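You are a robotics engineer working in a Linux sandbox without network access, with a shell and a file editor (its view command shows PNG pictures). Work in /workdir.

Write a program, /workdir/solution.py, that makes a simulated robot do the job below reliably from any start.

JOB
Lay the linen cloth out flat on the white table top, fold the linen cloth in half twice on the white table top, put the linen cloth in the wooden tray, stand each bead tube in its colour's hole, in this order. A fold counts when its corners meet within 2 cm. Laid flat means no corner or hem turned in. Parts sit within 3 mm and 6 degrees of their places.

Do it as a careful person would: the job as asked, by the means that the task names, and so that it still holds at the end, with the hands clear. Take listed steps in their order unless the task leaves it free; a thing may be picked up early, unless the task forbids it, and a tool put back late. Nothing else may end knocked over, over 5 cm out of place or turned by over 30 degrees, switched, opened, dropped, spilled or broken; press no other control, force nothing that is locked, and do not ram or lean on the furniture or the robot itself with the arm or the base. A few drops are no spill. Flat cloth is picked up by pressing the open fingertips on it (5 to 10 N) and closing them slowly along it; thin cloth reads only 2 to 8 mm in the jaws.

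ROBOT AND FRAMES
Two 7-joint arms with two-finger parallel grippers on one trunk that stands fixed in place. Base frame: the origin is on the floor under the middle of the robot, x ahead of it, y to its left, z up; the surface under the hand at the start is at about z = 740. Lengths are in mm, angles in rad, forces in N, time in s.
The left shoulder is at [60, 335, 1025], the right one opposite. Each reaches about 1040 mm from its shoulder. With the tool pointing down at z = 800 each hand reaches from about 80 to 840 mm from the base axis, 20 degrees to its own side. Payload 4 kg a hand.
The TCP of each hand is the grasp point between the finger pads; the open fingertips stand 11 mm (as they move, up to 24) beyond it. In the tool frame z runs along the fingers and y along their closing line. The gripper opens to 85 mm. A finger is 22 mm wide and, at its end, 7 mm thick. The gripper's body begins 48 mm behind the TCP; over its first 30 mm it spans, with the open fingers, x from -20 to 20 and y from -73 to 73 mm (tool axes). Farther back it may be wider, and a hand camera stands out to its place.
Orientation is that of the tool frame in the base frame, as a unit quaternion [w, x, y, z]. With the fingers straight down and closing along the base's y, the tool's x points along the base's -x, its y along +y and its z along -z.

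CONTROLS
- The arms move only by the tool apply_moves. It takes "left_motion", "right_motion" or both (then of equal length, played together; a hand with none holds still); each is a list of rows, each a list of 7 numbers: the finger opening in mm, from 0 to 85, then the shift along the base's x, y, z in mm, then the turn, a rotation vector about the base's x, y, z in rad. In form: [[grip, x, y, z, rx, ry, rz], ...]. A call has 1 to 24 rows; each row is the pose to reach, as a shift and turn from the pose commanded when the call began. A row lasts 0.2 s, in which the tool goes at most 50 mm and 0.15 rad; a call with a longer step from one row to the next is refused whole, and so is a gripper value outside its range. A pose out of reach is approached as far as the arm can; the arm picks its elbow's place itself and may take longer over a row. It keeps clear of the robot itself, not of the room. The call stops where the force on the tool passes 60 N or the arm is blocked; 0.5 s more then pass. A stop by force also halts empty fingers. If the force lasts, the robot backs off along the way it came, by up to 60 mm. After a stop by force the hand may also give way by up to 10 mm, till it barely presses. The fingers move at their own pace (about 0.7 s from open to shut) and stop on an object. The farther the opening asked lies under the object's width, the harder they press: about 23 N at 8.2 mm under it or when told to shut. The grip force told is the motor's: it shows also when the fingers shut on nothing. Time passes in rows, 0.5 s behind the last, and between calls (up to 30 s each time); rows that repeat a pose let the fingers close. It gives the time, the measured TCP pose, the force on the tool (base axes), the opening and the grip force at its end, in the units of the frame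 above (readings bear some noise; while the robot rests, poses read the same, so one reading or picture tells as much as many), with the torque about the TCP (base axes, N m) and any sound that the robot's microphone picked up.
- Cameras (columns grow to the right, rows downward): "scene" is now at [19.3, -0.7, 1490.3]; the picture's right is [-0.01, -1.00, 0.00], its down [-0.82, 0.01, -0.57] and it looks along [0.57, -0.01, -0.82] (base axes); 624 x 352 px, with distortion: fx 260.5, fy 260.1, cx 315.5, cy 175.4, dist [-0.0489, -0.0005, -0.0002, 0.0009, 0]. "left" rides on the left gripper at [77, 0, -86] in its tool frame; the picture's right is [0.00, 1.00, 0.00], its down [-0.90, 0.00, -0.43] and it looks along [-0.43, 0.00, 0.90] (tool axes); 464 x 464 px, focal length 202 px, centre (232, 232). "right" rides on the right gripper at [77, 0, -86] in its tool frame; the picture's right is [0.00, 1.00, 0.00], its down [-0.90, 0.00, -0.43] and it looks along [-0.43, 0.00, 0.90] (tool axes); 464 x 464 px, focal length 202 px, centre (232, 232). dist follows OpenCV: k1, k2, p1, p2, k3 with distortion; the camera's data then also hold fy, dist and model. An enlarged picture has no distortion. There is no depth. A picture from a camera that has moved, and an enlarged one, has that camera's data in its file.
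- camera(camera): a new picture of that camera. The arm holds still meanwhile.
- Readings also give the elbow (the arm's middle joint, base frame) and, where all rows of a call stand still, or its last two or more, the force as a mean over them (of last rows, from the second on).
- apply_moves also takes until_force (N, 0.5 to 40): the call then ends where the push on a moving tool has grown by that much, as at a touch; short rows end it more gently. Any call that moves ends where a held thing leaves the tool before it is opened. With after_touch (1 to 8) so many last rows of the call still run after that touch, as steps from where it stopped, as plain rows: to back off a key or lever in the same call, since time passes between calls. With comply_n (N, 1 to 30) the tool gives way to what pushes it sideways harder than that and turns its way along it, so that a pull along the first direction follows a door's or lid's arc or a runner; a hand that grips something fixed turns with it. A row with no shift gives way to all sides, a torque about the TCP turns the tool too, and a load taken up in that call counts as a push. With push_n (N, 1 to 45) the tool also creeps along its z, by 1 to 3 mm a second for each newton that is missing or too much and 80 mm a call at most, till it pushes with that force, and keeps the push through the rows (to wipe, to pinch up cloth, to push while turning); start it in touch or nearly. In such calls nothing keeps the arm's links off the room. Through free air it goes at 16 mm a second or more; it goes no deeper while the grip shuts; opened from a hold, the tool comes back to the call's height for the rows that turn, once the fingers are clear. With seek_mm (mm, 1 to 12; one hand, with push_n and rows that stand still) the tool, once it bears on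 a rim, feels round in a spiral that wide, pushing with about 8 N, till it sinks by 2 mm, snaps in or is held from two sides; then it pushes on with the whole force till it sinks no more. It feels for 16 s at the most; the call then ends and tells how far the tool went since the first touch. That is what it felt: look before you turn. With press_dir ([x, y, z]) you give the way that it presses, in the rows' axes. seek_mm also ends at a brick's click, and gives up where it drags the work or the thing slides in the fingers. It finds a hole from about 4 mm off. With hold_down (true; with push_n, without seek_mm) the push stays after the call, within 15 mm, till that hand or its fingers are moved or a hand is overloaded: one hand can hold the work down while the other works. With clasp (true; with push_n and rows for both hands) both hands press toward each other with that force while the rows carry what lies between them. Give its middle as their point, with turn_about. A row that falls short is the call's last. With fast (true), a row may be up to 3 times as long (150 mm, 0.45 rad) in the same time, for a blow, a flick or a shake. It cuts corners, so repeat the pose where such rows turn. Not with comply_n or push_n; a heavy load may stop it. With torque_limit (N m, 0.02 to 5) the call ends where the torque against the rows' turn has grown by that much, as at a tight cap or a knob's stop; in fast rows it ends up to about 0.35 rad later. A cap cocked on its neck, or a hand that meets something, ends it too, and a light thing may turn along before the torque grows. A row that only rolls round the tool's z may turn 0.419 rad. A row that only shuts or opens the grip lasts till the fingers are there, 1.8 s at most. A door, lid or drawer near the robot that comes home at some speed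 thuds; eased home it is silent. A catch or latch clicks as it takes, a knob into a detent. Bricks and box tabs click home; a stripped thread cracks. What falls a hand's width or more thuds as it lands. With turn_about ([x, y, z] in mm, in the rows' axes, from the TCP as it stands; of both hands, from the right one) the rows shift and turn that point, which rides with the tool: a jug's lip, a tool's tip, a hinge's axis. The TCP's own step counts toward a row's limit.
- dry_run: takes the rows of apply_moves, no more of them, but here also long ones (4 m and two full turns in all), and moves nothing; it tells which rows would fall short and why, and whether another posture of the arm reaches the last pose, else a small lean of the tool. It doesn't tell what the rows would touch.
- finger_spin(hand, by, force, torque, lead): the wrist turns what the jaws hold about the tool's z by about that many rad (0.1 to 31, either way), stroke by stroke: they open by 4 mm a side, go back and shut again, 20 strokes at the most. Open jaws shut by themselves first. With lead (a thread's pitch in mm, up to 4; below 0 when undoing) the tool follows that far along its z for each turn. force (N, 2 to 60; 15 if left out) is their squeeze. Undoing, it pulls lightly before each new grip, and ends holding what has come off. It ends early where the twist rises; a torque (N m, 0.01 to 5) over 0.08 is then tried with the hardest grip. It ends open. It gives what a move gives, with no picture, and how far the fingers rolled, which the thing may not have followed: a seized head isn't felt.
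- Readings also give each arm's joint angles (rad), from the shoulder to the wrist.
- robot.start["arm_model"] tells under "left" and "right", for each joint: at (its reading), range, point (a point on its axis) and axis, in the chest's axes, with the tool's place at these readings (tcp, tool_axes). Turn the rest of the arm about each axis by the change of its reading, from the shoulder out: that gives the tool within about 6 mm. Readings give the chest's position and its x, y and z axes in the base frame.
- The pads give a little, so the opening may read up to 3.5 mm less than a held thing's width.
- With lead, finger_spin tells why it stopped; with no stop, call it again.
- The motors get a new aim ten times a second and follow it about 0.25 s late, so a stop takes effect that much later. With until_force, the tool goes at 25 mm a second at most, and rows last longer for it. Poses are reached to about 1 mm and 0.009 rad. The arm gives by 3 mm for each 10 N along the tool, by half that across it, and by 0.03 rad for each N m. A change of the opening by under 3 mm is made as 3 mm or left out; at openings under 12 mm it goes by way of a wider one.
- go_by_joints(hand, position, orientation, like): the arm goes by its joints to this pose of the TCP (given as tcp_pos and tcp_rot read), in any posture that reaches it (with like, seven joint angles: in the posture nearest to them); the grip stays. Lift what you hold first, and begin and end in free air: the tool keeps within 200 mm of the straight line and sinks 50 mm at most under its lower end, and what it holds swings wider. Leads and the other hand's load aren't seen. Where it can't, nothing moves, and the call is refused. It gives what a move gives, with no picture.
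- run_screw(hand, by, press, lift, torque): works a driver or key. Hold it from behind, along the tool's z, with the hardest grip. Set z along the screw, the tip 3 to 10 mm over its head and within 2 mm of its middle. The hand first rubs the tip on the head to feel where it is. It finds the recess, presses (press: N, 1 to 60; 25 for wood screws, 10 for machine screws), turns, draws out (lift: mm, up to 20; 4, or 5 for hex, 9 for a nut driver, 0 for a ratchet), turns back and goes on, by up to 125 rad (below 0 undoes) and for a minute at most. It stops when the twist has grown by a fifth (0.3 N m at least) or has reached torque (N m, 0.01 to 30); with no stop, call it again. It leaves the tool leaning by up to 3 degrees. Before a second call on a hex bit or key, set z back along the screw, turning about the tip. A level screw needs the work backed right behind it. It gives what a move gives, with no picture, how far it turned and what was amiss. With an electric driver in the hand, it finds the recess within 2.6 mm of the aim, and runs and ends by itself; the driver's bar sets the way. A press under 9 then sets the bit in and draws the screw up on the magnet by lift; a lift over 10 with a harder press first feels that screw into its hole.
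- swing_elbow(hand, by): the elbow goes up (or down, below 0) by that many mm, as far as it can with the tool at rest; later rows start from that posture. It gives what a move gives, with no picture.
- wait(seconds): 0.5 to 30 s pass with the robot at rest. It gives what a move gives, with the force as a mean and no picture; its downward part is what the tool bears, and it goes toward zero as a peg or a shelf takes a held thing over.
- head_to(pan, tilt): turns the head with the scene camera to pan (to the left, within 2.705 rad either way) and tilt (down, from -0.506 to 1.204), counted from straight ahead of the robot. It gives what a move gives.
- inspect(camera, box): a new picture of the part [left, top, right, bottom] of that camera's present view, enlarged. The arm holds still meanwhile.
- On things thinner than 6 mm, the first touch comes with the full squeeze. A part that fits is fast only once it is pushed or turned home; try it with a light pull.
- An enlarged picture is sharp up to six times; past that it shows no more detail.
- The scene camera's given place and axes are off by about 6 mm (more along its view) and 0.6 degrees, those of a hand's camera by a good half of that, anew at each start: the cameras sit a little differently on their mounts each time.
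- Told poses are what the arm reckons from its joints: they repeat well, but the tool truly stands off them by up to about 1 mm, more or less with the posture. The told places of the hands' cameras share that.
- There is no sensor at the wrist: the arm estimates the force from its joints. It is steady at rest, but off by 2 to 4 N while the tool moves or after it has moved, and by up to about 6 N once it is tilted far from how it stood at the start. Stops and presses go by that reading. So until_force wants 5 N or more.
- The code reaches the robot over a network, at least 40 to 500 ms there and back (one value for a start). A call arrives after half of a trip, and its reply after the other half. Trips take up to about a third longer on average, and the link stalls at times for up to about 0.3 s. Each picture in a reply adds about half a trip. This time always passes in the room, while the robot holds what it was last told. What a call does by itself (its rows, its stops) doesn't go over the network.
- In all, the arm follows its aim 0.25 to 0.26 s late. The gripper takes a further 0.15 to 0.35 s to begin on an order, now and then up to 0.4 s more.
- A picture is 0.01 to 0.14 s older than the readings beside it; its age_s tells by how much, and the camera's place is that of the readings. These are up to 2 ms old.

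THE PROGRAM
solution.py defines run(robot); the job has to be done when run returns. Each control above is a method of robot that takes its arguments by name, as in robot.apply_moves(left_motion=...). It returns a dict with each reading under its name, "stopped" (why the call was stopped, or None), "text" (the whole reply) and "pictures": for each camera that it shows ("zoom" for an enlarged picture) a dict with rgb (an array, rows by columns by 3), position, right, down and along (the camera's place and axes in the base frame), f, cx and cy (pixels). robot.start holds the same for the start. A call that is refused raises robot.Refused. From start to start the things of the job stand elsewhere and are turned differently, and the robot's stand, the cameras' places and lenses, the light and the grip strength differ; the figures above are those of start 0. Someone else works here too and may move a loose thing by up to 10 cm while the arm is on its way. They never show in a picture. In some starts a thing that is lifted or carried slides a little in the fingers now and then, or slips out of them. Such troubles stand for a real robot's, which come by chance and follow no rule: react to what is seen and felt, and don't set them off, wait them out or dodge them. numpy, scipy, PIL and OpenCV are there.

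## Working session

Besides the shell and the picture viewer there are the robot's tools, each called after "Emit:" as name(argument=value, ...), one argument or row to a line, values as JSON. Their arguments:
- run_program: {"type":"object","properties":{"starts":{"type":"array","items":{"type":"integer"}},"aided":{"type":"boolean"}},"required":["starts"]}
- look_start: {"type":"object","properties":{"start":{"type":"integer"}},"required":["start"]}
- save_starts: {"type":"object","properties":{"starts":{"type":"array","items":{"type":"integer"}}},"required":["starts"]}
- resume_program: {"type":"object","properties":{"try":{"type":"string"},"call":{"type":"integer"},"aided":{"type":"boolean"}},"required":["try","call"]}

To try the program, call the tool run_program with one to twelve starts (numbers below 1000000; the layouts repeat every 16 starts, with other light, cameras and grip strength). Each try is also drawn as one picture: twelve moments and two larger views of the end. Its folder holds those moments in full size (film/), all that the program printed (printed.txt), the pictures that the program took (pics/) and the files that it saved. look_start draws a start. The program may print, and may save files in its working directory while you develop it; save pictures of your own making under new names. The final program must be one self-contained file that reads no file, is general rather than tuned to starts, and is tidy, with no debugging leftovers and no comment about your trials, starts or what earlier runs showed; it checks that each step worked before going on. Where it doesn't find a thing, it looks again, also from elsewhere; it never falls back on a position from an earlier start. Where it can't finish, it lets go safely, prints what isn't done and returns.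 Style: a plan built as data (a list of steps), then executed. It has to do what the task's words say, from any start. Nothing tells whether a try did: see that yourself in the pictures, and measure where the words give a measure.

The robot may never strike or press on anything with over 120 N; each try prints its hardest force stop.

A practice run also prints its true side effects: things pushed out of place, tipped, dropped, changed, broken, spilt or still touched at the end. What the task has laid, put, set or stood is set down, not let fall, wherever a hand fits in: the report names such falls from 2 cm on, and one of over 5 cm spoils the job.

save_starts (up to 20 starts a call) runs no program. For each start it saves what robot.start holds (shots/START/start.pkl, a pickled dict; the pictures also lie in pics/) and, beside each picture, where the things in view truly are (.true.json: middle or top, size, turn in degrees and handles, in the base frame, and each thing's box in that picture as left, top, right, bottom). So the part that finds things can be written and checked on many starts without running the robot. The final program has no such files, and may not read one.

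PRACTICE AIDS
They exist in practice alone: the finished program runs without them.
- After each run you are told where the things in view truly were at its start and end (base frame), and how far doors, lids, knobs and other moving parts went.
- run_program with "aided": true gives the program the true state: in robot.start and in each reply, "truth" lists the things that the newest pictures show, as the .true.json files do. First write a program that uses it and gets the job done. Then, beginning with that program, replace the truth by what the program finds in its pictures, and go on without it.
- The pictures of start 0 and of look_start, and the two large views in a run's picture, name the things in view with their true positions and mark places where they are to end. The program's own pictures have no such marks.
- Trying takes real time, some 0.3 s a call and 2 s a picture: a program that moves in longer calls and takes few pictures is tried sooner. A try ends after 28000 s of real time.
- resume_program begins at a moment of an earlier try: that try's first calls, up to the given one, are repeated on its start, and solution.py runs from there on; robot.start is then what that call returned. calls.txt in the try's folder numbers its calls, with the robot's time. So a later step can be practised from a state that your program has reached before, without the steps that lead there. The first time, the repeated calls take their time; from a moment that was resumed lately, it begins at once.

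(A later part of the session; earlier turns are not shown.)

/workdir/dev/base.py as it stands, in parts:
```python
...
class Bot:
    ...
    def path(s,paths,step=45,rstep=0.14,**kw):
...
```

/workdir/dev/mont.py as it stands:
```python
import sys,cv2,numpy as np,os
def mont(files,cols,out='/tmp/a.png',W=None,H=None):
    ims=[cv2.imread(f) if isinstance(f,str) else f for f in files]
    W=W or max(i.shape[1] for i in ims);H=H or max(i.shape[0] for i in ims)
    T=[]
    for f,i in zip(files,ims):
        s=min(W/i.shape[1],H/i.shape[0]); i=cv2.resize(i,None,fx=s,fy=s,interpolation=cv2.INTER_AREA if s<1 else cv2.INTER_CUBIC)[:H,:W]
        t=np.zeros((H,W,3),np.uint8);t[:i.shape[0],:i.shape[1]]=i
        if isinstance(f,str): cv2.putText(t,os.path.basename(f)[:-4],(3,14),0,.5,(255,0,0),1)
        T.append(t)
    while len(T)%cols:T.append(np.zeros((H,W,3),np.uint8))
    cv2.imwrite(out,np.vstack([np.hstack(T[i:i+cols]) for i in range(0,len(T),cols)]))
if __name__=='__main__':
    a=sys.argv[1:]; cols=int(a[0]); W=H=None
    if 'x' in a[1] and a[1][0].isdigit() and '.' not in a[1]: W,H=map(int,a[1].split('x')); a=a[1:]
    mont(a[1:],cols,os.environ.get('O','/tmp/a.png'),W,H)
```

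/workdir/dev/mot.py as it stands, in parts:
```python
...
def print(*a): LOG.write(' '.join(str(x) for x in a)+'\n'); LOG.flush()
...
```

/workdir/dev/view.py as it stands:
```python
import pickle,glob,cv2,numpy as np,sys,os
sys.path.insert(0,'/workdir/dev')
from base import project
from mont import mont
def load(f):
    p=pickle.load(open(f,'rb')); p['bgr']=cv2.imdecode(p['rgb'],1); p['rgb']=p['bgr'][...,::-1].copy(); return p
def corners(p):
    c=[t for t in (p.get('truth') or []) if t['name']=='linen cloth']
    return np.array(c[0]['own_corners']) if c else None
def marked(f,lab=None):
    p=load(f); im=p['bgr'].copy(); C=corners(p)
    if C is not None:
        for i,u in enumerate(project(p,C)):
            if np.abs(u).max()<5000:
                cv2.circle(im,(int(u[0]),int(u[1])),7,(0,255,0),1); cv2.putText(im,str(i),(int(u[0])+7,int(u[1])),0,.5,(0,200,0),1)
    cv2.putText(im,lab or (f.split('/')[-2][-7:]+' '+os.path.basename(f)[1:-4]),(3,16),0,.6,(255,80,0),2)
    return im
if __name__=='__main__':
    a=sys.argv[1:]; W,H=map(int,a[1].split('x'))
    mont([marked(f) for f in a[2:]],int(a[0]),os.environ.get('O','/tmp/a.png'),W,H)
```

Emit:
run_program(
  starts=[0,1,2,3,4,5,6,8,9,10,11,13],
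  aided=true,
)

```text
start 0: the program ran to its end; ended at 36 s after 19 calls; force stops 0; side effects: none; picture: runs/016_start0/film.png
truly, at the start (base frame, mm): linen cloth middle [776.0, 144.0, 757.0], its own corners [[784.0, 238.0, 745.0], [760.0, 166.0, 742.0], [674.0, 103.0, 766.0], [895.0, 91.0, 741.0]], 34% lying open; white table top top [704.0, -35.0, 740.0], turned -135.0 degrees; wooden tray top [579.0, -111.0, 745.0], turned 63.0 degrees; wooden tray middle [556.0, -100.0, 754.0], turned 63.0 degrees; bead tube middle [415.0, 43.0, 768.0], turned 97.0 degrees; bead tube middle [368.0, -21.0, 768.0], turned 110.0 degrees; bead tube middle [479.0, -244.0, 768.0], turned -166.0 degrees; bead tube middle [319.0, -70.0, 768.0], turned -160.0 degrees
truly, at the end (base frame, mm): linen cloth middle [776.0, 144.0, 757.0], its own corners [[784.0, 238.0, 745.0], [760.0, 166.0, 742.0], [674.0, 103.0, 766.0], [895.0, 91.0, 741.0]], 34% lying open; white table top top [704.0, -35.0, 740.0], turned -135.0 degrees; wooden tray top [579.0, -111.0, 745.0], turned 63.0 degrees; wooden tray middle [556.0, -100.0, 754.0], turned 63.0 degrees; bead tube middle [415.0, 43.0, 768.0], turned 97.0 degrees; bead tube middle [368.0, -21.0, 768.0], turned 110.0 degrees; bead tube middle [479.0, -244.0, 768.0], turned -166.0 degrees; bead tube middle [319.0, -70.0, 768.0], turned -160.0 degrees

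start 1: the program ran to its end; ended at 36 s after 19 calls; force stops 0; side effects: none; picture: runs/016_start1/film.png
truly, at the start (base frame, mm): linen cloth middle [546.0, 195.0, 757.0], its own corners [[469.0, 286.0, 776.0], [521.0, 196.0, 741.0], [511.0, 145.0, 741.0], [631.0, 279.0, 741.0]], 31% lying open; white table top top [672.0, 23.0, 740.0], turned -90.0 degrees; wooden tray top [472.0, -67.0, 745.0], turned -164.0 degrees; wooden tray middle [479.0, -91.0, 754.0], turned -164.0 degrees; bead tube middle [706.0, -60.0, 768.0], turned 85.0 degrees; bead tube middle [492.0, -275.0, 768.0], turned 18.0 degrees; bead tube middle [686.0, -180.0, 768.0], turned 179.0 degrees; bead tube middle [652.0, 47.0, 768.0], turned -178.0 degrees; cone holder middle [513.0, 468.0, 774.0], turned -90.0 degrees; tension disc middle [577.0, 468.0, 762.0], turned -90.0 degrees; violet cord cone middle [693.0, 468.0, 813.0], turned -90.0 degrees; tension weight middle [629.0, 468.0, 759.0], turned -90.0 degrees; spooler parts board middle [605.0, 508.0, 757.0], turned -90.0 degrees; tension disc middle [511.0, 548.0, 762.0], turned -90.0 degrees; guide mast middle [695.0, 548.0, 835.0], turned -90.0 degrees; guide arm middle [604.0, 548.0, 765.0], turned -90.0 degrees
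truly, at the end (base frame, mm): linen cloth middle [546.0, 195.0, 757.0], its own corners [[469.0, 286.0, 776.0], [521.0, 196.0, 741.0], [511.0, 145.0, 741.0], [631.0, 279.0, 741.0]], 31% lying open; white table top top [672.0, 23.0, 740.0], turned -90.0 degrees; wooden tray top [472.0, -67.0, 745.0], turned -164.0 degrees; wooden tray middle [479.0, -91.0, 754.0], turned -164.0 degrees; bead tube middle [706.0, -60.0, 768.0], turned 85.0 degrees; bead tube middle [492.0, -275.0, 768.0], turned 18.0 degrees; bead tube middle [686.0, -180.0, 768.0], turned 179.0 degrees; bead tube middle [652.0, 47.0, 768.0], turned -178.0 degrees; cone holder middle [513.0, 468.0, 774.0], turned -90.0 degrees; tension disc middle [511.0, 548.0, 762.0], turned -90.0 degrees; tension disc middle [577.0, 468.0, 762.0], turned -90.0 degrees; guide arm middle [604.0, 548.0, 765.0], turned -90.0 degrees; spooler parts board middle [605.0, 508.0, 757.0], turned -90.0 degrees; tension weight middle [629.0, 468.0, 759.0], turned -90.0 degrees; guide mast middle [695.0, 548.0, 835.0], turned -90.0 degrees; violet cord cone middle [693.0, 468.0, 813.0], turned -90.0 degrees

start 2: the program ran to its end; ended at 36 s after 19 calls; force stops 0; side effects: none; picture: runs/016_start2/film.png
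truly, at the start (base frame, mm): linen cloth middle [778.0, 224.0, 760.0], its own corners [[786.0, 315.0, 766.0], [762.0, 252.0, 742.0], [696.0, 223.0, 741.0], [881.0, 178.0, 741.0]], 27% lying open; white table top top [704.0, 36.0, 740.0], turned -135.0 degrees; wooden tray top [524.0, 110.0, 745.0], turned -128.0 degrees; wooden tray middle [544.0, 94.0, 754.0], turned -128.0 degrees; bead tube middle [562.0, -163.0, 768.0], turned 13.0 degrees; bead tube middle [432.0, -120.0, 768.0], turned -120.0 degrees; bead tube middle [692.0, -201.0, 768.0], turned -168.0 degrees; bead tube middle [744.0, -130.0, 768.0], turned 69.0 degrees
truly, at the end (base frame, mm): linen cloth middle [778.0, 224.0, 760.0], its own corners [[786.0, 315.0, 766.0], [762.0, 252.0, 742.0], [696.0, 223.0, 741.0], [881.0, 178.0, 741.0]], 27% lying open; white table top top [704.0, 36.0, 740.0], turned -135.0 degrees; wooden tray top [524.0, 110.0, 745.0], turned -128.0 degrees; wooden tray middle [544.0, 94.0, 754.0], turned -128.0 degrees; bead tube middle [562.0, -163.0, 768.0], turned 13.0 degrees; bead tube middle [432.0, -120.0, 768.0], turned -120.0 degrees; bead tube middle [692.0, -201.0, 768.0], turned -168.0 degrees; bead tube middle [744.0, -130.0, 768.0], turned 69.0 degrees
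truly, parts that move: door turns from 0 (shut) to 100 (open) degrees: 0 at the start, 0 to 0 on the way, 0 at the end

start 3: the program ran to its end; ended at 37 s after 19 calls; force stops 0; side effects: none; picture: runs/016_start3/film.png
truly, at the start (base frame, mm): linen cloth middle [661.0, 131.0, 759.0], its own corners [[594.0, 188.0, 759.0], [635.0, 125.0, 741.0], [608.0, 78.0, 741.0], [745.0, 173.0, 741.0]], 23% lying open; white table top top [723.0, -27.0, 740.0], turned -90.0 degrees; wooden tray top [730.0, -102.0, 745.0], turned 121.0 degrees; wooden tray middle [708.0, -115.0, 754.0], turned 121.0 degrees; bead tube middle [702.0, -290.0, 768.0], turned 14.0 degrees; bead tube middle [521.0, -319.0, 768.0], turned 145.0 degrees; bead tube middle [752.0, -297.0, 768.0], turned 27.0 degrees; bead tube middle [510.0, -212.0, 768.0], turned 26.0 degrees; cone holder middle [563.0, 418.0, 774.0], turned -90.0 degrees; tension disc middle [627.0, 418.0, 762.0], turned -90.0 degrees; tension weight middle [679.0, 418.0, 759.0], turned -90.0 degrees; violet cord cone middle [743.0, 418.0, 813.0], turned -90.0 degrees; spooler parts board middle [655.0, 458.0, 757.0], turned -90.0 degrees; tension disc middle [561.0, 498.0, 762.0], turned -90.0 degrees; guide arm middle [654.0, 498.0, 765.0], turned -90.0 degrees
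truly, at the end (base frame, mm): linen cloth middle [661.0, 131.0, 759.0], its own corners [[594.0, 188.0, 759.0], [635.0, 125.0, 741.0], [608.0, 78.0, 741.0], [745.0, 173.0, 741.0]], 23% lying open; white table top top [723.0, -27.0, 740.0], turned -90.0 degrees; wooden tray top [730.0, -102.0, 745.0], turned 121.0 degrees; wooden tray middle [708.0, -115.0, 754.0], turned 121.0 degrees; bead tube middle [702.0, -290.0, 768.0], turned 14.0 degrees; bead tube middle [521.0, -319.0, 768.0], turned 145.0 degrees; bead tube middle [752.0, -297.0, 768.0], turned 27.0 degrees; bead tube middle [510.0, -212.0, 768.0], turned 26.0 degrees; tension disc middle [561.0, 498.0, 762.0], turned -90.0 degrees; cone holder middle [563.0, 418.0, 774.0], turned -90.0 degrees; tension disc middle [627.0, 418.0, 762.0], turned -90.0 degrees; guide arm middle [654.0, 498.0, 765.0], turned -90.0 degrees; spooler parts board middle [655.0, 458.0, 757.0], turned -90.0 degrees; tension weight middle [679.0, 418.0, 759.0], turned -90.0 degrees

start 4: the program ran to its end; ended at 33 s after 19 calls; force stops 0; side effects: none; picture: runs/016_start4/film.png
truly, at the start (base frame, mm): linen cloth middle [567.0, 162.0, 760.0], its own corners [[488.0, 203.0, 762.0], [552.0, 154.0, 741.0], [514.0, 107.0, 741.0], [656.0, 209.0, 741.0]], 23% lying open; white table top top [672.0, 23.0, 740.0], turned -90.0 degrees; wooden tray top [670.0, -54.0, 745.0], turned 165.0 degrees; wooden tray middle [663.0, -78.0, 754.0], turned 165.0 degrees; bead tube middle [460.0, -34.0, 768.0], turned -60.0 degrees; bead tube middle [493.0, -203.0, 768.0], turned -27.0 degrees; bead tube middle [737.0, -282.0, 768.0], turned -27.0 degrees; bead tube middle [562.0, -262.0, 768.0], turned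 70.0 degrees; cone holder middle [513.0, 468.0, 774.0], turned -90.0 degrees; tension disc middle [577.0, 468.0, 762.0], turned -90.0 degrees; tension weight middle [629.0, 468.0, 759.0], turned -90.0 degrees; violet cord cone middle [693.0, 468.0, 813.0], turned -90.0 degrees; spooler parts board middle [605.0, 508.0, 757.0], turned -90.0 degrees; tension disc middle [511.0, 548.0, 762.0], turned -90.0 degrees; guide arm middle [604.0, 548.0, 765.0], turned -90.0 degrees; guide mast middle [695.0, 548.0, 835.0], turned -90.0 degrees
truly, at the end (base frame, mm): linen cloth middle [567.0, 162.0, 760.0], its own corners [[488.0, 203.0, 762.0], [552.0, 154.0, 741.0], [514.0, 107.0, 741.0], [656.0, 209.0, 741.0]], 23% lying open; white table top top [672.0, 23.0, 740.0], turned -90.0 degrees; wooden tray top [670.0, -54.0, 745.0], turned 165.0 degrees; wooden tray middle [663.0, -78.0, 754.0], turned 165.0 degrees; bead tube middle [460.0, -34.0, 768.0], turned -60.0 degrees; bead tube middle [493.0, -203.0, 768.0], turned -27.0 degrees; bead tube middle [737.0, -282.0, 768.0], turned -27.0 degrees; bead tube middle [562.0, -262.0, 768.0], turned 70.0 degrees; cone holder middle [513.0, 468.0, 774.0], turned -90.0 degrees; tension disc middle [511.0, 548.0, 762.0], turned -90.0 degrees; tension disc middle [577.0, 468.0, 762.0], turned -90.0 degrees; guide arm middle [604.0, 548.0, 765.0], turned -90.0 degrees; spooler parts board middle [605.0, 508.0, 757.0], turned -90.0 degrees; tension weight middle [629.0, 468.0, 759.0], turned -90.0 degrees; guide mast middle [695.0, 548.0, 835.0], turned -90.0 degrees; violet cord cone middle [693.0, 468.0, 813.0], turned -90.0 degrees

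start 5: the program ran to its end; ended at 34 s after 19 calls; force stops 0; side effects: none; picture: runs/016_start5/film.png
truly, at the start (base frame, mm): linen cloth middle [796.0, 151.0, 758.0], its own corners [[816.0, 271.0, 760.0], [774.0, 167.0, 742.0], [711.0, 125.0, 741.0], [886.0, 130.0, 741.0]], 26% lying open; white table top top [704.0, -35.0, 740.0], turned -135.0 degrees; wooden tray top [706.0, -141.0, 745.0], turned 50.0 degrees; wooden tray middle [687.0, -125.0, 754.0], turned 50.0 degrees; bead tube middle [440.0, 8.0, 768.0], turned 75.0 degrees; bead tube middle [355.0, -72.0, 768.0], turned 60.0 degrees; bead tube middle [391.0, 32.0, 768.0], turned 27.0 degrees; bead tube middle [482.0, -46.0, 768.0], turned -118.0 degrees
truly, at the end (base frame, mm): linen cloth middle [796.0, 151.0, 758.0], its own corners [[816.0, 271.0, 760.0], [774.0, 167.0, 742.0], [711.0, 125.0, 741.0], [886.0, 130.0, 741.0]], 26% lying open; white table top top [704.0, -35.0, 740.0], turned -135.0 degrees; wooden tray top [706.0, -141.0, 745.0], turned 50.0 degrees; wooden tray middle [687.0, -125.0, 754.0], turned 50.0 degrees; bead tube middle [440.0, 8.0, 768.0], turned 75.0 degrees; bead tube middle [355.0, -72.0, 768.0], turned 60.0 degrees; bead tube middle [391.0, 32.0, 768.0], turned 27.0 degrees; bead tube middle [482.0, -46.0, 768.0], turned -118.0 degrees

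start 6: the program ran to its end; ended at 37 s after 19 calls; force stops 0; side effects: none; picture: runs/016_start6/film.png
truly, at the start (base frame, mm): linen cloth middle [598.0, 176.0, 760.0], its own corners [[524.0, 236.0, 767.0], [574.0, 170.0, 743.0], [555.0, 97.0, 741.0], [676.0, 229.0, 741.0]], 23% lying open; white table top top [722.0, 23.0, 740.0], turned -90.0 degrees; wooden tray top [685.0, -103.0, 745.0], turned -87.0 degrees; wooden tray middle [710.0, -102.0, 754.0], turned -87.0 degrees; bead tube middle [778.0, -258.0, 768.0], turned -147.0 degrees; bead tube middle [500.0, -199.0, 768.0], turned 26.0 degrees; bead tube middle [712.0, -270.0, 768.0], turned -119.0 degrees; bead tube middle [520.0, -245.0, 768.0], turned 97.0 degrees; cone holder middle [563.0, 468.0, 774.0], turned -90.0 degrees; tension disc middle [627.0, 468.0, 762.0], turned -90.0 degrees
truly, at the end (base frame, mm): linen cloth middle [598.0, 176.0, 760.0], its own corners [[524.0, 236.0, 767.0], [574.0, 170.0, 743.0], [555.0, 97.0, 741.0], [676.0, 229.0, 741.0]], 23% lying open; white table top top [722.0, 23.0, 740.0], turned -90.0 degrees; wooden tray top [685.0, -103.0, 745.0], turned -87.0 degrees; wooden tray middle [710.0, -102.0, 754.0], turned -87.0 degrees; bead tube middle [778.0, -258.0, 768.0], turned -147.0 degrees; bead tube middle [500.0, -199.0, 768.0], turned 26.0 degrees; bead tube middle [712.0, -270.0, 768.0], turned -119.0 degrees; bead tube middle [520.0, -245.0, 768.0], turned 97.0 degrees; cone holder middle [563.0, 468.0, 774.0], turned -90.0 degrees; tension disc middle [561.0, 548.0, 762.0], turned -90.0 degrees; tension disc middle [627.0, 468.0, 762.0], turned -90.0 degrees; guide arm middle [654.0, 548.0, 765.0], turned -90.0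 degrees; spooler parts board middle [655.0, 508.0, 757.0], turned -90.0 degrees; tension weight middle [679.0, 468.0, 759.0], turned -90.0 degrees

start 8: the program ran to its end; ended at 43 s after 19 calls; force stops 0; side effects: none; picture: runs/016_start8/film.png
truly, at the start (base frame, mm): linen cloth middle [585.0, 263.0, 759.0], its own corners [[524.0, 332.0, 750.0], [550.0, 265.0, 742.0], [529.0, 218.0, 743.0], [678.0, 305.0, 741.0]], 27% lying open; white table top top [722.0, 73.0, 740.0], turned -90.0 degrees; wooden tray top [590.0, -43.0, 745.0], turned -23.0 degrees; wooden tray middle [600.0, -20.0, 754.0], turned -23.0 degrees; bead tube middle [572.0, -241.0, 768.0], turned 160.0 degrees; bead tube middle [497.0, -204.0, 768.0], turned -141.0 degrees; bead tube middle [716.0, -207.0, 768.0], turned -158.0 degrees; bead tube middle [428.0, -192.0, 768.0], turned 74.0 degrees; cone holder middle [563.0, 518.0, 774.0], turned -90.0 degrees; tension disc middle [627.0, 518.0, 762.0], turned -90.0 degrees
truly, at the end (base frame, mm): linen cloth middle [585.0, 263.0, 759.0], its own corners [[524.0, 332.0, 750.0], [550.0, 265.0, 742.0], [529.0, 218.0, 743.0], [678.0, 305.0, 741.0]], 27% lying open; white table top top [722.0, 73.0, 740.0], turned -90.0 degrees; wooden tray top [590.0, -43.0, 745.0], turned -23.0 degrees; wooden tray middle [600.0, -20.0, 754.0], turned -23.0 degrees; bead tube middle [572.0, -241.0, 768.0], turned 160.0 degrees; bead tube middle [497.0, -204.0, 768.0], turned -141.0 degrees; bead tube middle [716.0, -207.0, 768.0], turned -158.0 degrees; bead tube middle [428.0, -192.0, 768.0], turned 74.0 degrees; cone holder middle [563.0, 518.0, 774.0], turned -90.0 degrees; tension disc middle [561.0, 598.0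, 762.0], turned -90.0 degrees; tension disc middle [627.0, 518.0, 762.0], turned -90.0 degrees; guide arm middle [654.0, 598.0, 765.0], turned -90.0 degrees; spooler parts board middle [655.0, 558.0, 757.0], turned -90.0 degrees; tension weight middle [679.0, 518.0, 759.0], turned -90.0 degrees

start 9: the program ran to its end; ended at 44 s after 19 calls; force stops 0; side effects: none; picture: runs/016_start9/film.png
truly, at the start (base frame, mm): linen cloth middle [646.0, 210.0, 759.0], its own corners [[570.0, 267.0, 770.0], [619.0, 205.0, 743.0], [597.0, 145.0, 741.0], [725.0, 242.0, 741.0]], 24% lying open; white table top top [772.0, 23.0, 740.0], turned -90.0 degrees; wooden tray top [619.0, -59.0, 745.0], turned -88.0 degrees; wooden tray middle [644.0, -59.0, 754.0], turned -88.0 degrees; bead tube middle [613.0, -240.0, 768.0], turned -176.0 degrees; bead tube middle [538.0, -281.0, 768.0], turned 158.0 degrees; bead tube middle [722.0, -238.0, 768.0], turned 44.0 degrees; bead tube middle [526.0, -231.0, 768.0], turned -52.0 degrees; cone holder middle [613.0, 468.0, 774.0], turned -90.0 degrees; tension disc middle [677.0, 468.0, 762.0], turned -90.0 degrees
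truly, at the end (base frame, mm): linen cloth middle [646.0, 210.0, 759.0], its own corners [[570.0, 267.0, 770.0], [619.0, 205.0, 743.0], [597.0, 145.0, 741.0], [725.0, 242.0, 741.0]], 24% lying open; white table top top [772.0, 23.0, 740.0], turned -90.0 degrees; wooden tray top [619.0, -59.0, 745.0], turned -88.0 degrees; wooden tray middle [644.0, -59.0, 754.0], turned -88.0 degrees; bead tube middle [613.0, -240.0, 768.0], turned -176.0 degrees; bead tube middle [538.0, -281.0, 768.0], turned 158.0 degrees; bead tube middle [722.0, -238.0, 768.0], turned 44.0 degrees; bead tube middle [526.0, -231.0, 768.0], turned -52.0 degrees; cone holder middle [613.0, 468.0, 774.0], turned -90.0 degrees; tension disc middle [611.0, 548.0, 762.0], turned -90.0 degrees; tension disc middle [677.0, 468.0, 762.0], turned -90.0 degrees

start 10: the program ran to its end; ended at 34 s after 19 calls; force stops 0; side effects: none; picture: runs/016_start10/film.png
truly, at the start (base frame, mm): linen cloth middle [605.0, 203.0, 757.0], its own corners [[540.0, 278.0, 748.0], [564.0, 204.0, 742.0], [576.0, 159.0, 750.0], [706.0, 233.0, 741.0]], 29% lying open; white table top top [672.0, 23.0, 740.0], turned -90.0 degrees; wooden tray top [716.0, -61.0, 745.0], turned 75.0 degrees; wooden tray middle [692.0, -55.0, 754.0], turned 75.0 degrees; bead tube middle [459.0, -109.0, 768.0], turned -103.0 degrees; bead tube middle [460.0, -243.0, 768.0], turned 63.0 degrees; bead tube middle [595.0, -246.0, 768.0], turned -107.0 degrees; bead tube middle [418.0, -44.0, 768.0], turned 67.0 degrees; cone holder middle [513.0, 468.0, 774.0], turned -90.0 degrees; tension disc middle [577.0, 468.0, 762.0], turned -90.0 degrees; violet cord cone middle [693.0, 468.0, 813.0], turned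 -90.0 degrees; tension weight middle [629.0, 468.0, 759.0], turned -90.0 degrees; spooler parts board middle [605.0, 508.0, 757.0], turned -90.0 degrees
truly, at the end (base frame, mm): linen cloth middle [605.0, 203.0, 757.0], its own corners [[540.0, 278.0, 748.0], [564.0, 204.0, 742.0], [576.0, 159.0, 750.0], [706.0, 233.0, 741.0]], 29% lying open; white table top top [672.0, 23.0, 740.0], turned -90.0 degrees; wooden tray top [716.0, -61.0, 745.0], turned 75.0 degrees; wooden tray middle [692.0, -55.0, 754.0], turned 75.0 degrees; bead tube middle [459.0, -109.0, 768.0], turned -103.0 degrees; bead tube middle [460.0, -243.0, 768.0], turned 63.0 degrees; bead tube middle [595.0, -246.0, 768.0], turned -107.0 degrees; bead tube middle [418.0, -44.0, 768.0], turned 67.0 degrees; cone holder middle [513.0, 468.0, 774.0], turned -90.0 degrees; tension disc middle [511.0, 548.0, 762.0], turned -90.0 degrees; tension disc middle [577.0, 468.0, 762.0], turned -90.0 degrees; guide arm middle [604.0, 548.0, 765.0], turned -90.0 degrees; spooler parts board middle [605.0, 508.0, 757.0], turned -90.0 degrees; tension weight middle [629.0, 468.0, 759.0], turned -90.0 degrees; guide mast middle [695.0, 548.0, 835.0], turned -90.0 degrees; violet cord cone middle [693.0, 468.0, 813.0], turned -90.0 degrees

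start 11: the program ran to its end; ended at 42 s after 19 calls; force stops 0; side effects: none; picture: runs/016_start11/film.png
truly, at the start (base frame, mm): linen cloth middle [579.0, 160.0, 759.0], its own corners [[495.0, 197.0, 754.0], [546.0, 131.0, 740.0], [540.0, 94.0, 741.0], [649.0, 191.0, 742.0]], 24% lying open; white table top top [673.0, -27.0, 740.0], turned -90.0 degrees; wooden tray top [741.0, -134.0, 745.0], turned 104.0 degrees; wooden tray middle [716.0, -140.0, 754.0], turned 104.0 degrees; bead tube middle [426.0, -204.0, 768.0], turned 117.0 degrees; bead tube middle [444.0, -262.0, 768.0], turned -89.0 degrees; bead tube middle [662.0, -316.0, 768.0], turned 33.0 degrees; bead tube middle [529.0, -280.0, 768.0], turned 64.0 degrees
truly, at the end (base frame, mm): linen cloth middle [579.0, 160.0, 759.0], its own corners [[495.0, 197.0, 754.0], [546.0, 131.0, 740.0], [540.0, 94.0, 741.0], [649.0, 191.0, 742.0]], 24% lying open; white table top top [673.0, -27.0, 740.0], turned -90.0 degrees; wooden tray top [741.0, -134.0, 745.0], turned 104.0 degrees; wooden tray middle [716.0, -140.0, 754.0], turned 104.0 degrees; bead tube middle [426.0, -204.0, 768.0], turned 117.0 degrees; bead tube middle [444.0, -262.0, 768.0], turned -89.0 degrees; bead tube middle [529.0, -280.0, 768.0], turned 64.0 degrees; tension disc middle [511.0, 498.0, 762.0], turned -90.0 degrees; cone holder middle [513.0, 418.0, 774.0], turned -90.0 degrees; tension disc middle [577.0, 418.0, 762.0], turned -90.0 degrees; guide arm middle [604.0, 498.0, 765.0], turned -90.0 degrees; spooler parts board middle [605.0, 458.0, 757.0], turned -90.0 degrees; tension weight middle [629.0, 418.0, 759.0], turned -90.0 degrees; guide mast middle [695.0, 498.0, 835.0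], turned -90.0 degrees; violet cord cone middle [693.0, 418.0, 813.0], turned -90.0 degrees; spooler bed middle [570.0, 713.0, 780.0], turned -90.0 degrees

start 13: the program ran to its end; ended at 40 s after 19 calls; force stops 0; side effects: none; picture: runs/016_start13/film.png
truly, at the start (base frame, mm): linen cloth middle [705.0, 270.0, 759.0], its own corners [[651.0, 339.0, 750.0], [668.0, 269.0, 743.0], [636.0, 232.0, 741.0], [800.0, 291.0, 741.0]], 24% lying open; white table top top [704.0, 36.0, 740.0], turned -135.0 degrees; wooden tray top [435.0, 55.0, 745.0], turned -52.0 degrees; wooden tray middle [455.0, 70.0, 754.0], turned -52.0 degrees; bead tube middle [355.0, -55.0, 768.0], turned 62.0 degrees; bead tube middle [680.0, 91.0, 768.0], turned 96.0 degrees; bead tube middle [544.0, -165.0, 768.0], turned -112.0 degrees; bead tube middle [597.0, -134.0, 768.0], turned -138.0 degrees
truly, at the end (base frame, mm): linen cloth middle [705.0, 270.0, 759.0], its own corners [[651.0, 339.0, 750.0], [668.0, 269.0, 743.0], [636.0, 232.0, 741.0], [800.0, 291.0, 741.0]], 24% lying open; white table top top [704.0, 36.0, 740.0], turned -135.0 degrees; wooden tray top [435.0, 55.0, 745.0], turned -52.0 degrees; wooden tray middle [455.0, 70.0, 754.0], turned -52.0 degrees; bead tube middle [355.0, -55.0, 768.0], turned 62.0 degrees; bead tube middle [680.0, 91.0, 768.0], turned 96.0 degrees; bead tube middle [544.0, -165.0, 768.0], turned -112.0 degrees
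truly, parts that move: door turns from 0 (shut) to 100 (open) degrees: 0 at the start, 0 to 0 on the way, 0 at the end
```

Emit:
run_program(
  starts=[7,12,14,15],
  aided=true,
)

```text
start 7: the program ran to its end; ended at 43 s after 19 calls; force stops 0; side effects: none; picture: runs/017_start7/film.png
truly, at the start (base frame, mm): linen cloth middle [562.0, 198.0, 757.0], its own corners [[555.0, 320.0, 741.0], [534.0, 204.0, 743.0], [505.0, 167.0, 741.0], [665.0, 238.0, 741.0]], 31% lying open; white table top top [672.0, 23.0, 740.0], turned -90.0 degrees; wooden tray top [522.0, -59.0, 745.0], turned -122.0 degrees; wooden tray middle [543.0, -72.0, 754.0], turned -122.0 degrees; bead tube middle [769.0, -193.0, 768.0], turned 133.0 degrees; bead tube middle [413.0, -243.0, 768.0], turned -49.0 degrees; bead tube middle [583.0, -264.0, 768.0], turned 102.0 degrees; bead tube middle [692.0, -252.0, 768.0], turned 149.0 degrees; cone holder middle [513.0, 468.0, 774.0], turned -90.0 degrees; tension disc middle [577.0, 468.0, 762.0], turned -90.0 degrees; violet cord cone middle [693.0, 468.0, 813.0], turned -90.0 degrees; tension weight middle [629.0, 468.0, 759.0], turned -90.0 degrees
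truly, at the end (base frame, mm): linen cloth middle [562.0, 198.0, 757.0], its own corners [[555.0, 320.0, 741.0], [534.0, 204.0, 743.0], [505.0, 167.0, 741.0], [665.0, 238.0, 741.0]], 31% lying open; white table top top [672.0, 23.0, 740.0], turned -90.0 degrees; wooden tray top [522.0, -59.0, 745.0], turned -122.0 degrees; wooden tray middle [543.0, -72.0, 754.0], turned -122.0 degrees; bead tube middle [769.0, -193.0, 768.0], turned 133.0 degrees; bead tube middle [413.0, -243.0, 768.0], turned -49.0 degrees; bead tube middle [583.0, -264.0, 768.0], turned 102.0 degrees; bead tube middle [692.0, -252.0, 768.0], turned 149.0 degrees; cone holder middle [513.0, 468.0, 774.0], turned -90.0 degrees; tension disc middle [511.0, 548.0, 762.0], turned -90.0 degrees; tension disc middle [577.0, 468.0, 762.0], turned -90.0 degrees; guide arm middle [604.0, 548.0, 765.0], turned -90.0 degrees; spooler parts board middle [605.0, 508.0, 757.0], turned -90.0 degrees; tension weight middle [629.0, 468.0, 759.0], turned -90.0 degrees; guide mast middle [695.0, 548.0, 835.0], turned -90.0 degrees; violet cord cone middle [693.0, 468.0, 813.0], turned -90.0 degrees

start 12: the program ran to its end; ended at 36 s after 19 calls; force stops 0; side effects: none; picture: runs/017_start12/film.png
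truly, at the start (base frame, mm): linen cloth middle [606.0, 96.0, 757.0], its own corners [[546.0, 201.0, 741.0], [580.0, 91.0, 741.0], [572.0, 19.0, 741.0], [670.0, 156.0, 741.0]], 28% lying open; white table top top [673.0, -77.0, 740.0], turned -90.0 degrees; wooden tray top [502.0, -189.0, 745.0], turned -87.0 degrees; wooden tray middle [527.0, -188.0, 754.0], turned -87.0 degrees; bead tube middle [482.0, -351.0, 768.0], turned -8.0 degrees; bead tube middle [419.0, -380.0, 768.0], turned 35.0 degrees; bead tube middle [584.0, -345.0, 768.0], turned -92.0 degrees; bead tube middle [655.0, -383.0, 768.0], turned -34.0 degrees; cone holder middle [513.0, 368.0, 774.0], turned -90.0 degrees; tension disc middle [577.0, 368.0, 762.0], turned -90.0 degrees; violet cord cone middle [693.0, 368.0, 813.0], turned -90.0 degrees; tension weight middle [629.0, 368.0, 759.0], turned -90.0 degrees
truly, at the end (base frame, mm): linen cloth middle [606.0, 96.0, 757.0], its own corners [[546.0, 201.0, 741.0], [580.0, 91.0, 741.0], [572.0, 19.0, 741.0], [670.0, 156.0, 741.0]], 28% lying open; white table top top [673.0, -77.0, 740.0], turned -90.0 degrees; wooden tray top [502.0, -189.0, 745.0], turned -87.0 degrees; wooden tray middle [527.0, -188.0, 754.0], turned -87.0 degrees; bead tube middle [482.0, -351.0, 768.0], turned -8.0 degrees; bead tube middle [419.0, -380.0, 768.0], turned 35.0 degrees; bead tube middle [584.0, -345.0, 768.0], turned -92.0 degrees; bead tube middle [655.0, -383.0, 768.0], turned -34.0 degrees; tension disc middle [511.0, 448.0, 762.0], turned -90.0 degrees; cone holder middle [513.0, 368.0, 774.0], turned -90.0 degrees; tension disc middle [577.0, 368.0, 762.0], turned -90.0 degrees; guide arm middle [604.0, 448.0, 765.0], turned -90.0 degrees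; spooler parts board middle [605.0, 408.0, 757.0], turned -90.0 degrees; spooler bed middle [570.0, 663.0, 780.0], turned -90.0 degrees; tension weight middle [629.0, 368.0, 759.0], turned -90.0 degrees; guide mast middle [695.0, 448.0, 835.0], turned -90.0 degrees

start 14: the program ran to its end; ended at 41 s after 19 calls; force stops 0; side effects: none; picture: runs/017_start14/film.png
truly, at the start (base frame, mm): linen cloth middle [570.0, 117.0, 758.0], its own corners [[493.0, 165.0, 757.0], [534.0, 121.0, 741.0], [550.0, 56.0, 754.0], [650.0, 192.0, 741.0]], 24% lying open; white table top top [673.0, -77.0, 740.0], turned -90.0 degrees; wooden tray top [655.0, -142.0, 745.0], turned -175.0 degrees; wooden tray middle [657.0, -167.0, 754.0], turned -175.0 degrees; bead tube middle [440.0, -318.0, 768.0], turned 3.0 degrees; bead tube middle [693.0, -344.0, 768.0], turned -85.0 degrees; bead tube middle [524.0, -323.0, 768.0], turned 91.0 degrees; bead tube middle [586.0, -379.0, 768.0], turned -142.0 degrees; cone holder middle [513.0, 368.0, 774.0], turned -90.0 degrees
truly, at the end (base frame, mm): linen cloth middle [570.0, 117.0, 758.0], its own corners [[493.0, 165.0, 757.0], [534.0, 121.0, 741.0], [550.0, 56.0, 754.0], [650.0, 192.0, 741.0]], 24% lying open; white table top top [673.0, -77.0, 740.0], turned -90.0 degrees; wooden tray top [655.0, -142.0, 745.0], turned -175.0 degrees; wooden tray middle [657.0, -167.0, 754.0], turned -175.0 degrees; bead tube middle [440.0, -318.0, 768.0], turned 3.0 degrees; bead tube middle [693.0, -344.0, 768.0], turned -85.0 degrees; bead tube middle [524.0, -323.0, 768.0], turned 91.0 degrees; bead tube middle [586.0, -379.0, 768.0], turned -142.0 degrees; tension disc middle [511.0, 448.0, 762.0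], turned -90.0 degrees; cone holder middle [513.0, 368.0, 774.0], turned -90.0 degrees; tension disc middle [577.0, 368.0, 762.0], turned -90.0 degrees; guide arm middle [604.0, 448.0, 765.0], turned -90.0 degrees; spooler parts board middle [605.0, 408.0, 757.0], turned -90.0 degrees; tension weight middle [629.0, 368.0, 759.0], turned -90.0 degrees; spooler bed middle [570.0, 663.0, 780.0], turned -90.0 degrees; guide mast middle [695.0, 448.0, 835.0], turned -90.0 degrees

start 15: the program ran to its end; ended at 36 s after 19 calls; force stops 0; side effects: none; picture: runs/017_start15/film.png
truly, at the start (base frame, mm): linen cloth middle [643.0, 272.0, 758.0], its own corners [[610.0, 366.0, 744.0], [607.0, 282.0, 740.0], [595.0, 244.0, 746.0], [739.0, 332.0, 741.0]], 28% lying open; white table top top [722.0, 73.0, 740.0], turned -90.0 degrees; wooden tray top [625.0, 13.0, 745.0], turned 167.0 degrees; wooden tray middle [620.0, -12.0, 754.0], turned 167.0 degrees; bead tube middle [477.0, -177.0, 768.0], turned -67.0 degrees; bead tube middle [558.0, -198.0, 768.0], turned -11.0 degrees; bead tube middle [660.0, -238.0, 768.0], turned -35.0 degrees; bead tube middle [511.0, -239.0, 768.0], turned -113.0 degrees; cone holder middle [563.0, 518.0, 774.0], turned -90.0 degrees; tension disc middle [627.0, 518.0, 762.0], turned -90.0 degrees; tension weight middle [679.0, 518.0, 759.0], turned -90.0 degrees; violet cord cone middle [743.0, 518.0, 813.0], turned -90.0 degrees
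truly, at the end (base frame, mm): linen cloth middle [643.0, 272.0, 758.0], its own corners [[610.0, 366.0, 744.0], [607.0, 282.0, 740.0], [595.0, 244.0, 746.0], [739.0, 332.0, 741.0]], 28% lying open; white table top top [722.0, 73.0, 740.0], turned -90.0 degrees; wooden tray top [625.0, 13.0, 745.0], turned 167.0 degrees; wooden tray middle [620.0, -12.0, 754.0], turned 167.0 degrees; bead tube middle [477.0, -177.0, 768.0], turned -67.0 degrees; bead tube middle [558.0, -198.0, 768.0], turned -11.0 degrees; bead tube middle [660.0, -238.0, 768.0], turned -35.0 degrees; bead tube middle [511.0, -239.0, 768.0], turned -113.0 degrees; cone holder middle [563.0, 518.0, 774.0], turned -90.0 degrees; tension disc middle [561.0, 598.0, 762.0], turned -90.0 degrees; tension disc middle [627.0, 518.0, 762.0], turned -90.0 degrees; guide arm middle [654.0, 598.0, 765.0], turned -90.0 degrees; spooler parts board middle [655.0, 558.0, 757.0], turned -90.0 degrees; tension weight middle [679.0, 518.0, 759.0], turned -90.0 degrees
```

```bash
cd /workdir && mkdir -p data && for i in $(seq 0 15); do rm -f data/$i; ln -s $(ls -d $PWD/runs/01[67]_start$i) data/$i; done; ls data/0/; python3 dev/view.py 6 320x320 $(for i in $(seq 0 15); do ls data/$i/d*_heap.pkl; done); O=/tmp/b.png python3 dev/view.py 4 468x264 $(for i in $(seq 0 15); do ls data/$i/d*_table.pkl; done)
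```

```text
calls.txt
d001_scene.pkl
d002_table.pkl
d003_wide.pkl
d004_heap.pkl
d005_holes.pkl
d006_holesz.pkl
d007_holes.pkl
d008_holesz.pkl
d009_holes.pkl
d010_holesz.pkl
d011_tube.pkl
film
film.png
log.txt
pics
printed.txt
solution.py
```

View /tmp/a.png

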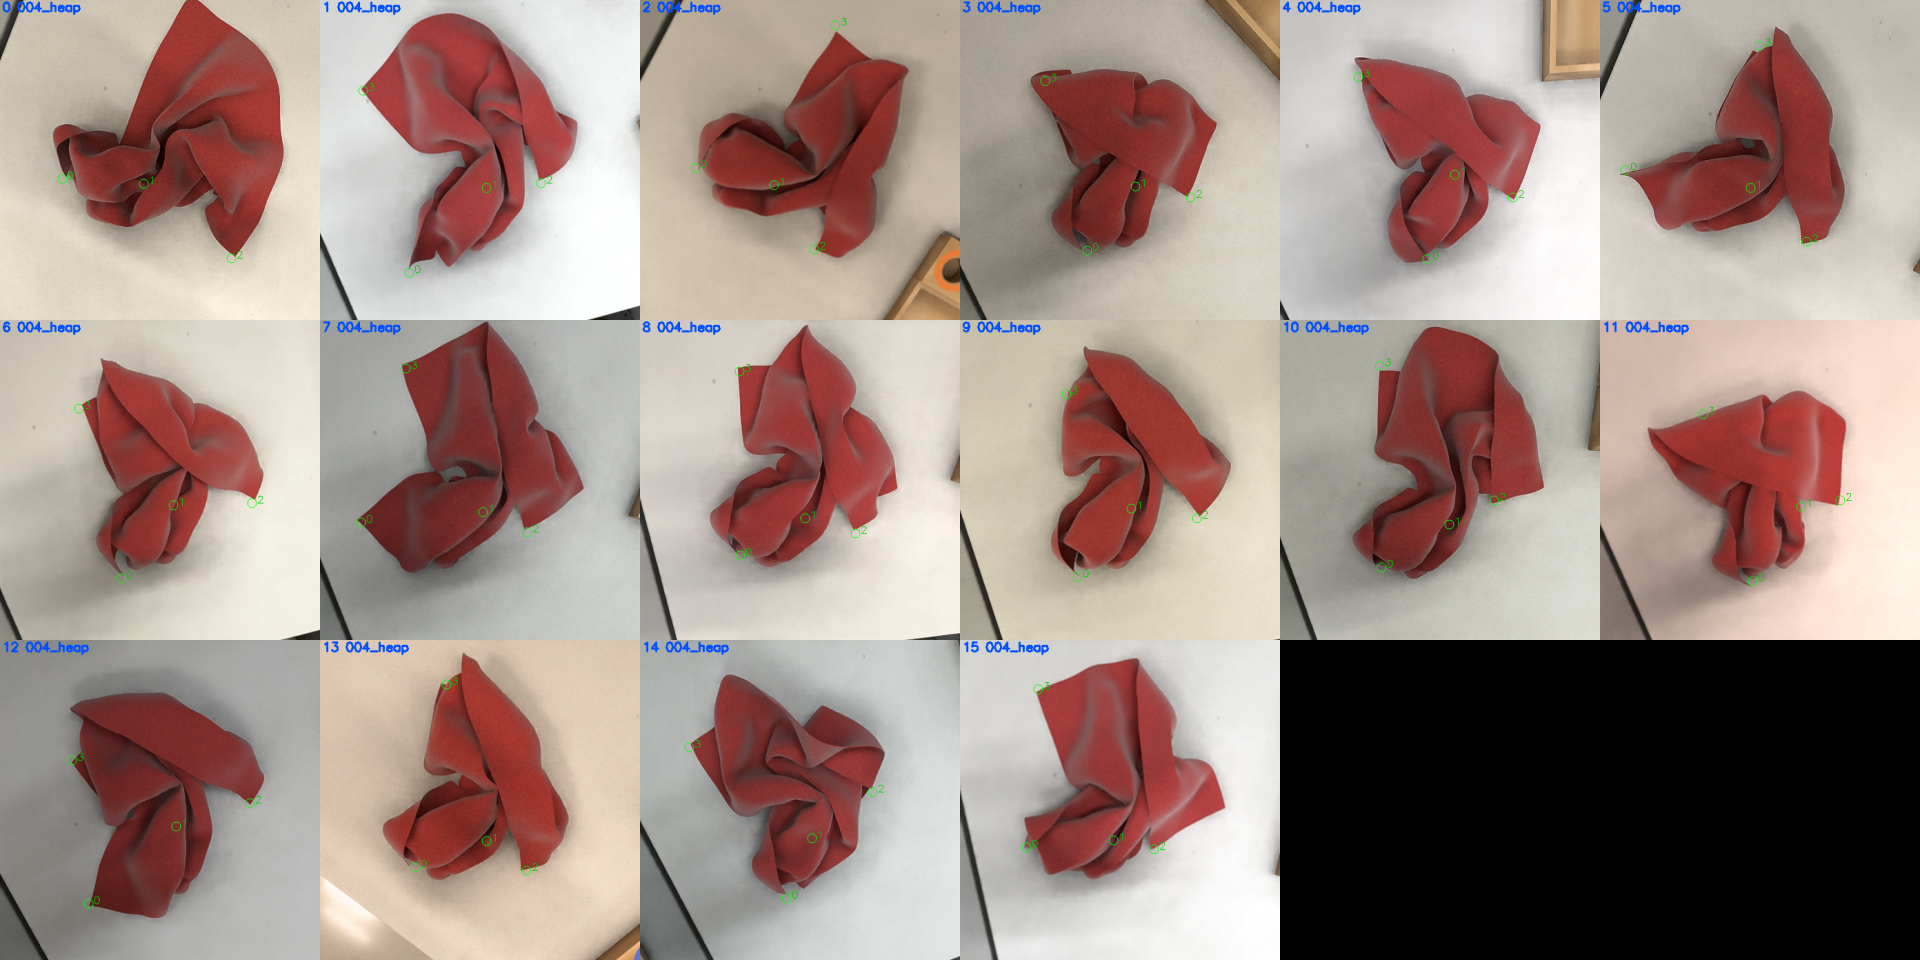

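View /tmp/b.png

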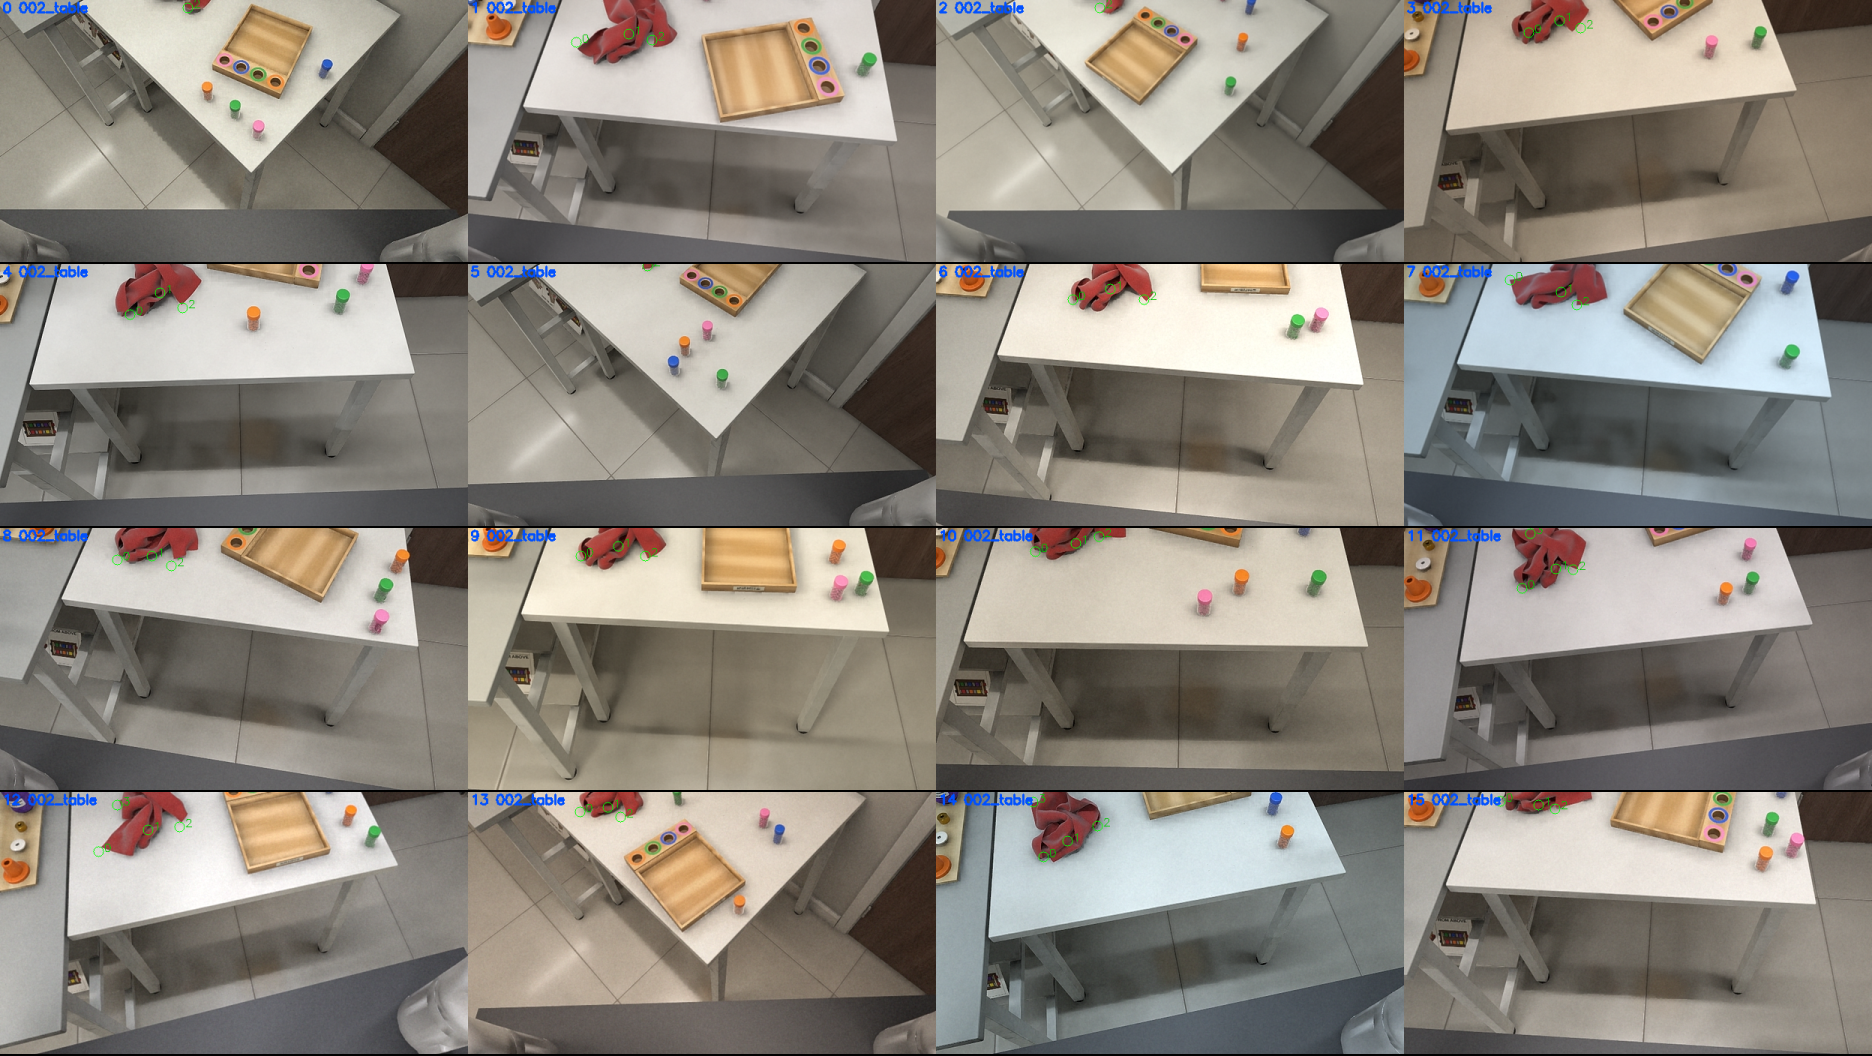

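```bash
cd /workdir && python3 - <<'E'
import sys; sys.path.insert(0,'dev')
from view import *
import pickle
for i in (0,7,12):
    p=load(f'data/{i}/d001_scene.pkl'); s=pickle.load(open(f'shots/{i}/start.pkl','rb'))
    print(p['read'].get('head pan, tilt'),s.get('head pan, tilt'),p['position'],p['along'],s['pictures']['scene']['along'],[k for k in p if k not in('rgb','bgr')])
print(list(p['read']))
E
python3 dev/view.py 6 320x320 $(for i in 0 7 10; do ls data/$i/d001*.pkl data/$i/d005*.pkl data/$i/d006*.pkl data/$i/d008*.pkl data/$i/d010*.pkl data/$i/d011*.pkl; done)
```

```text
[-0.009, 0.963] [-0.009, 0.963] [ 1.9300e+01 -7.0000e-01  1.4903e+03] [ 0.571  -0.0052 -0.8209] [ 0.571  -0.0053 -0.8209] ['position', 'right', 'down', 'along', 'f', 'cx', 'cy', 'fy', 'dist', 'model', 'age_s', 'truth', 'read']
[0.093, 0.93] [0.093, 0.93] [  21.     7.1 1492.8] [ 0.5949  0.0552 -0.8019] [ 0.5949  0.0554 -0.8019] ['position', 'right', 'down', 'along', 'f', 'cx', 'cy', 'fy', 'dist', 'model', 'age_s', 'truth', 'read']
[-0.232, 0.948] [-0.232, 0.948] [  18.3  -17.5 1491.6] [ 0.5685 -0.1341 -0.8117] [ 0.5685 -0.1339 -0.8117] ['position', 'right', 'down', 'along', 'f', 'cx', 'cy', 'fy', 'dist', 'model', 'age_s', 'truth', 'read']
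['stopped', 'clock', 'left_tcp_pos', 'left_tcp_rot', 'left_ft_force', 'left_torque', 'left_finger_gap', 'left_grasp_force', 'left_joint angles', 'left_elbow', 'right_tcp_pos', 'right_tcp_rot', 'right_ft_force', 'right_torque', 'right_finger_gap', 'right_grasp_force', 'right_joint angles', 'right_elbow', 'chest position', 'chest axes', 'head pan, tilt']
```

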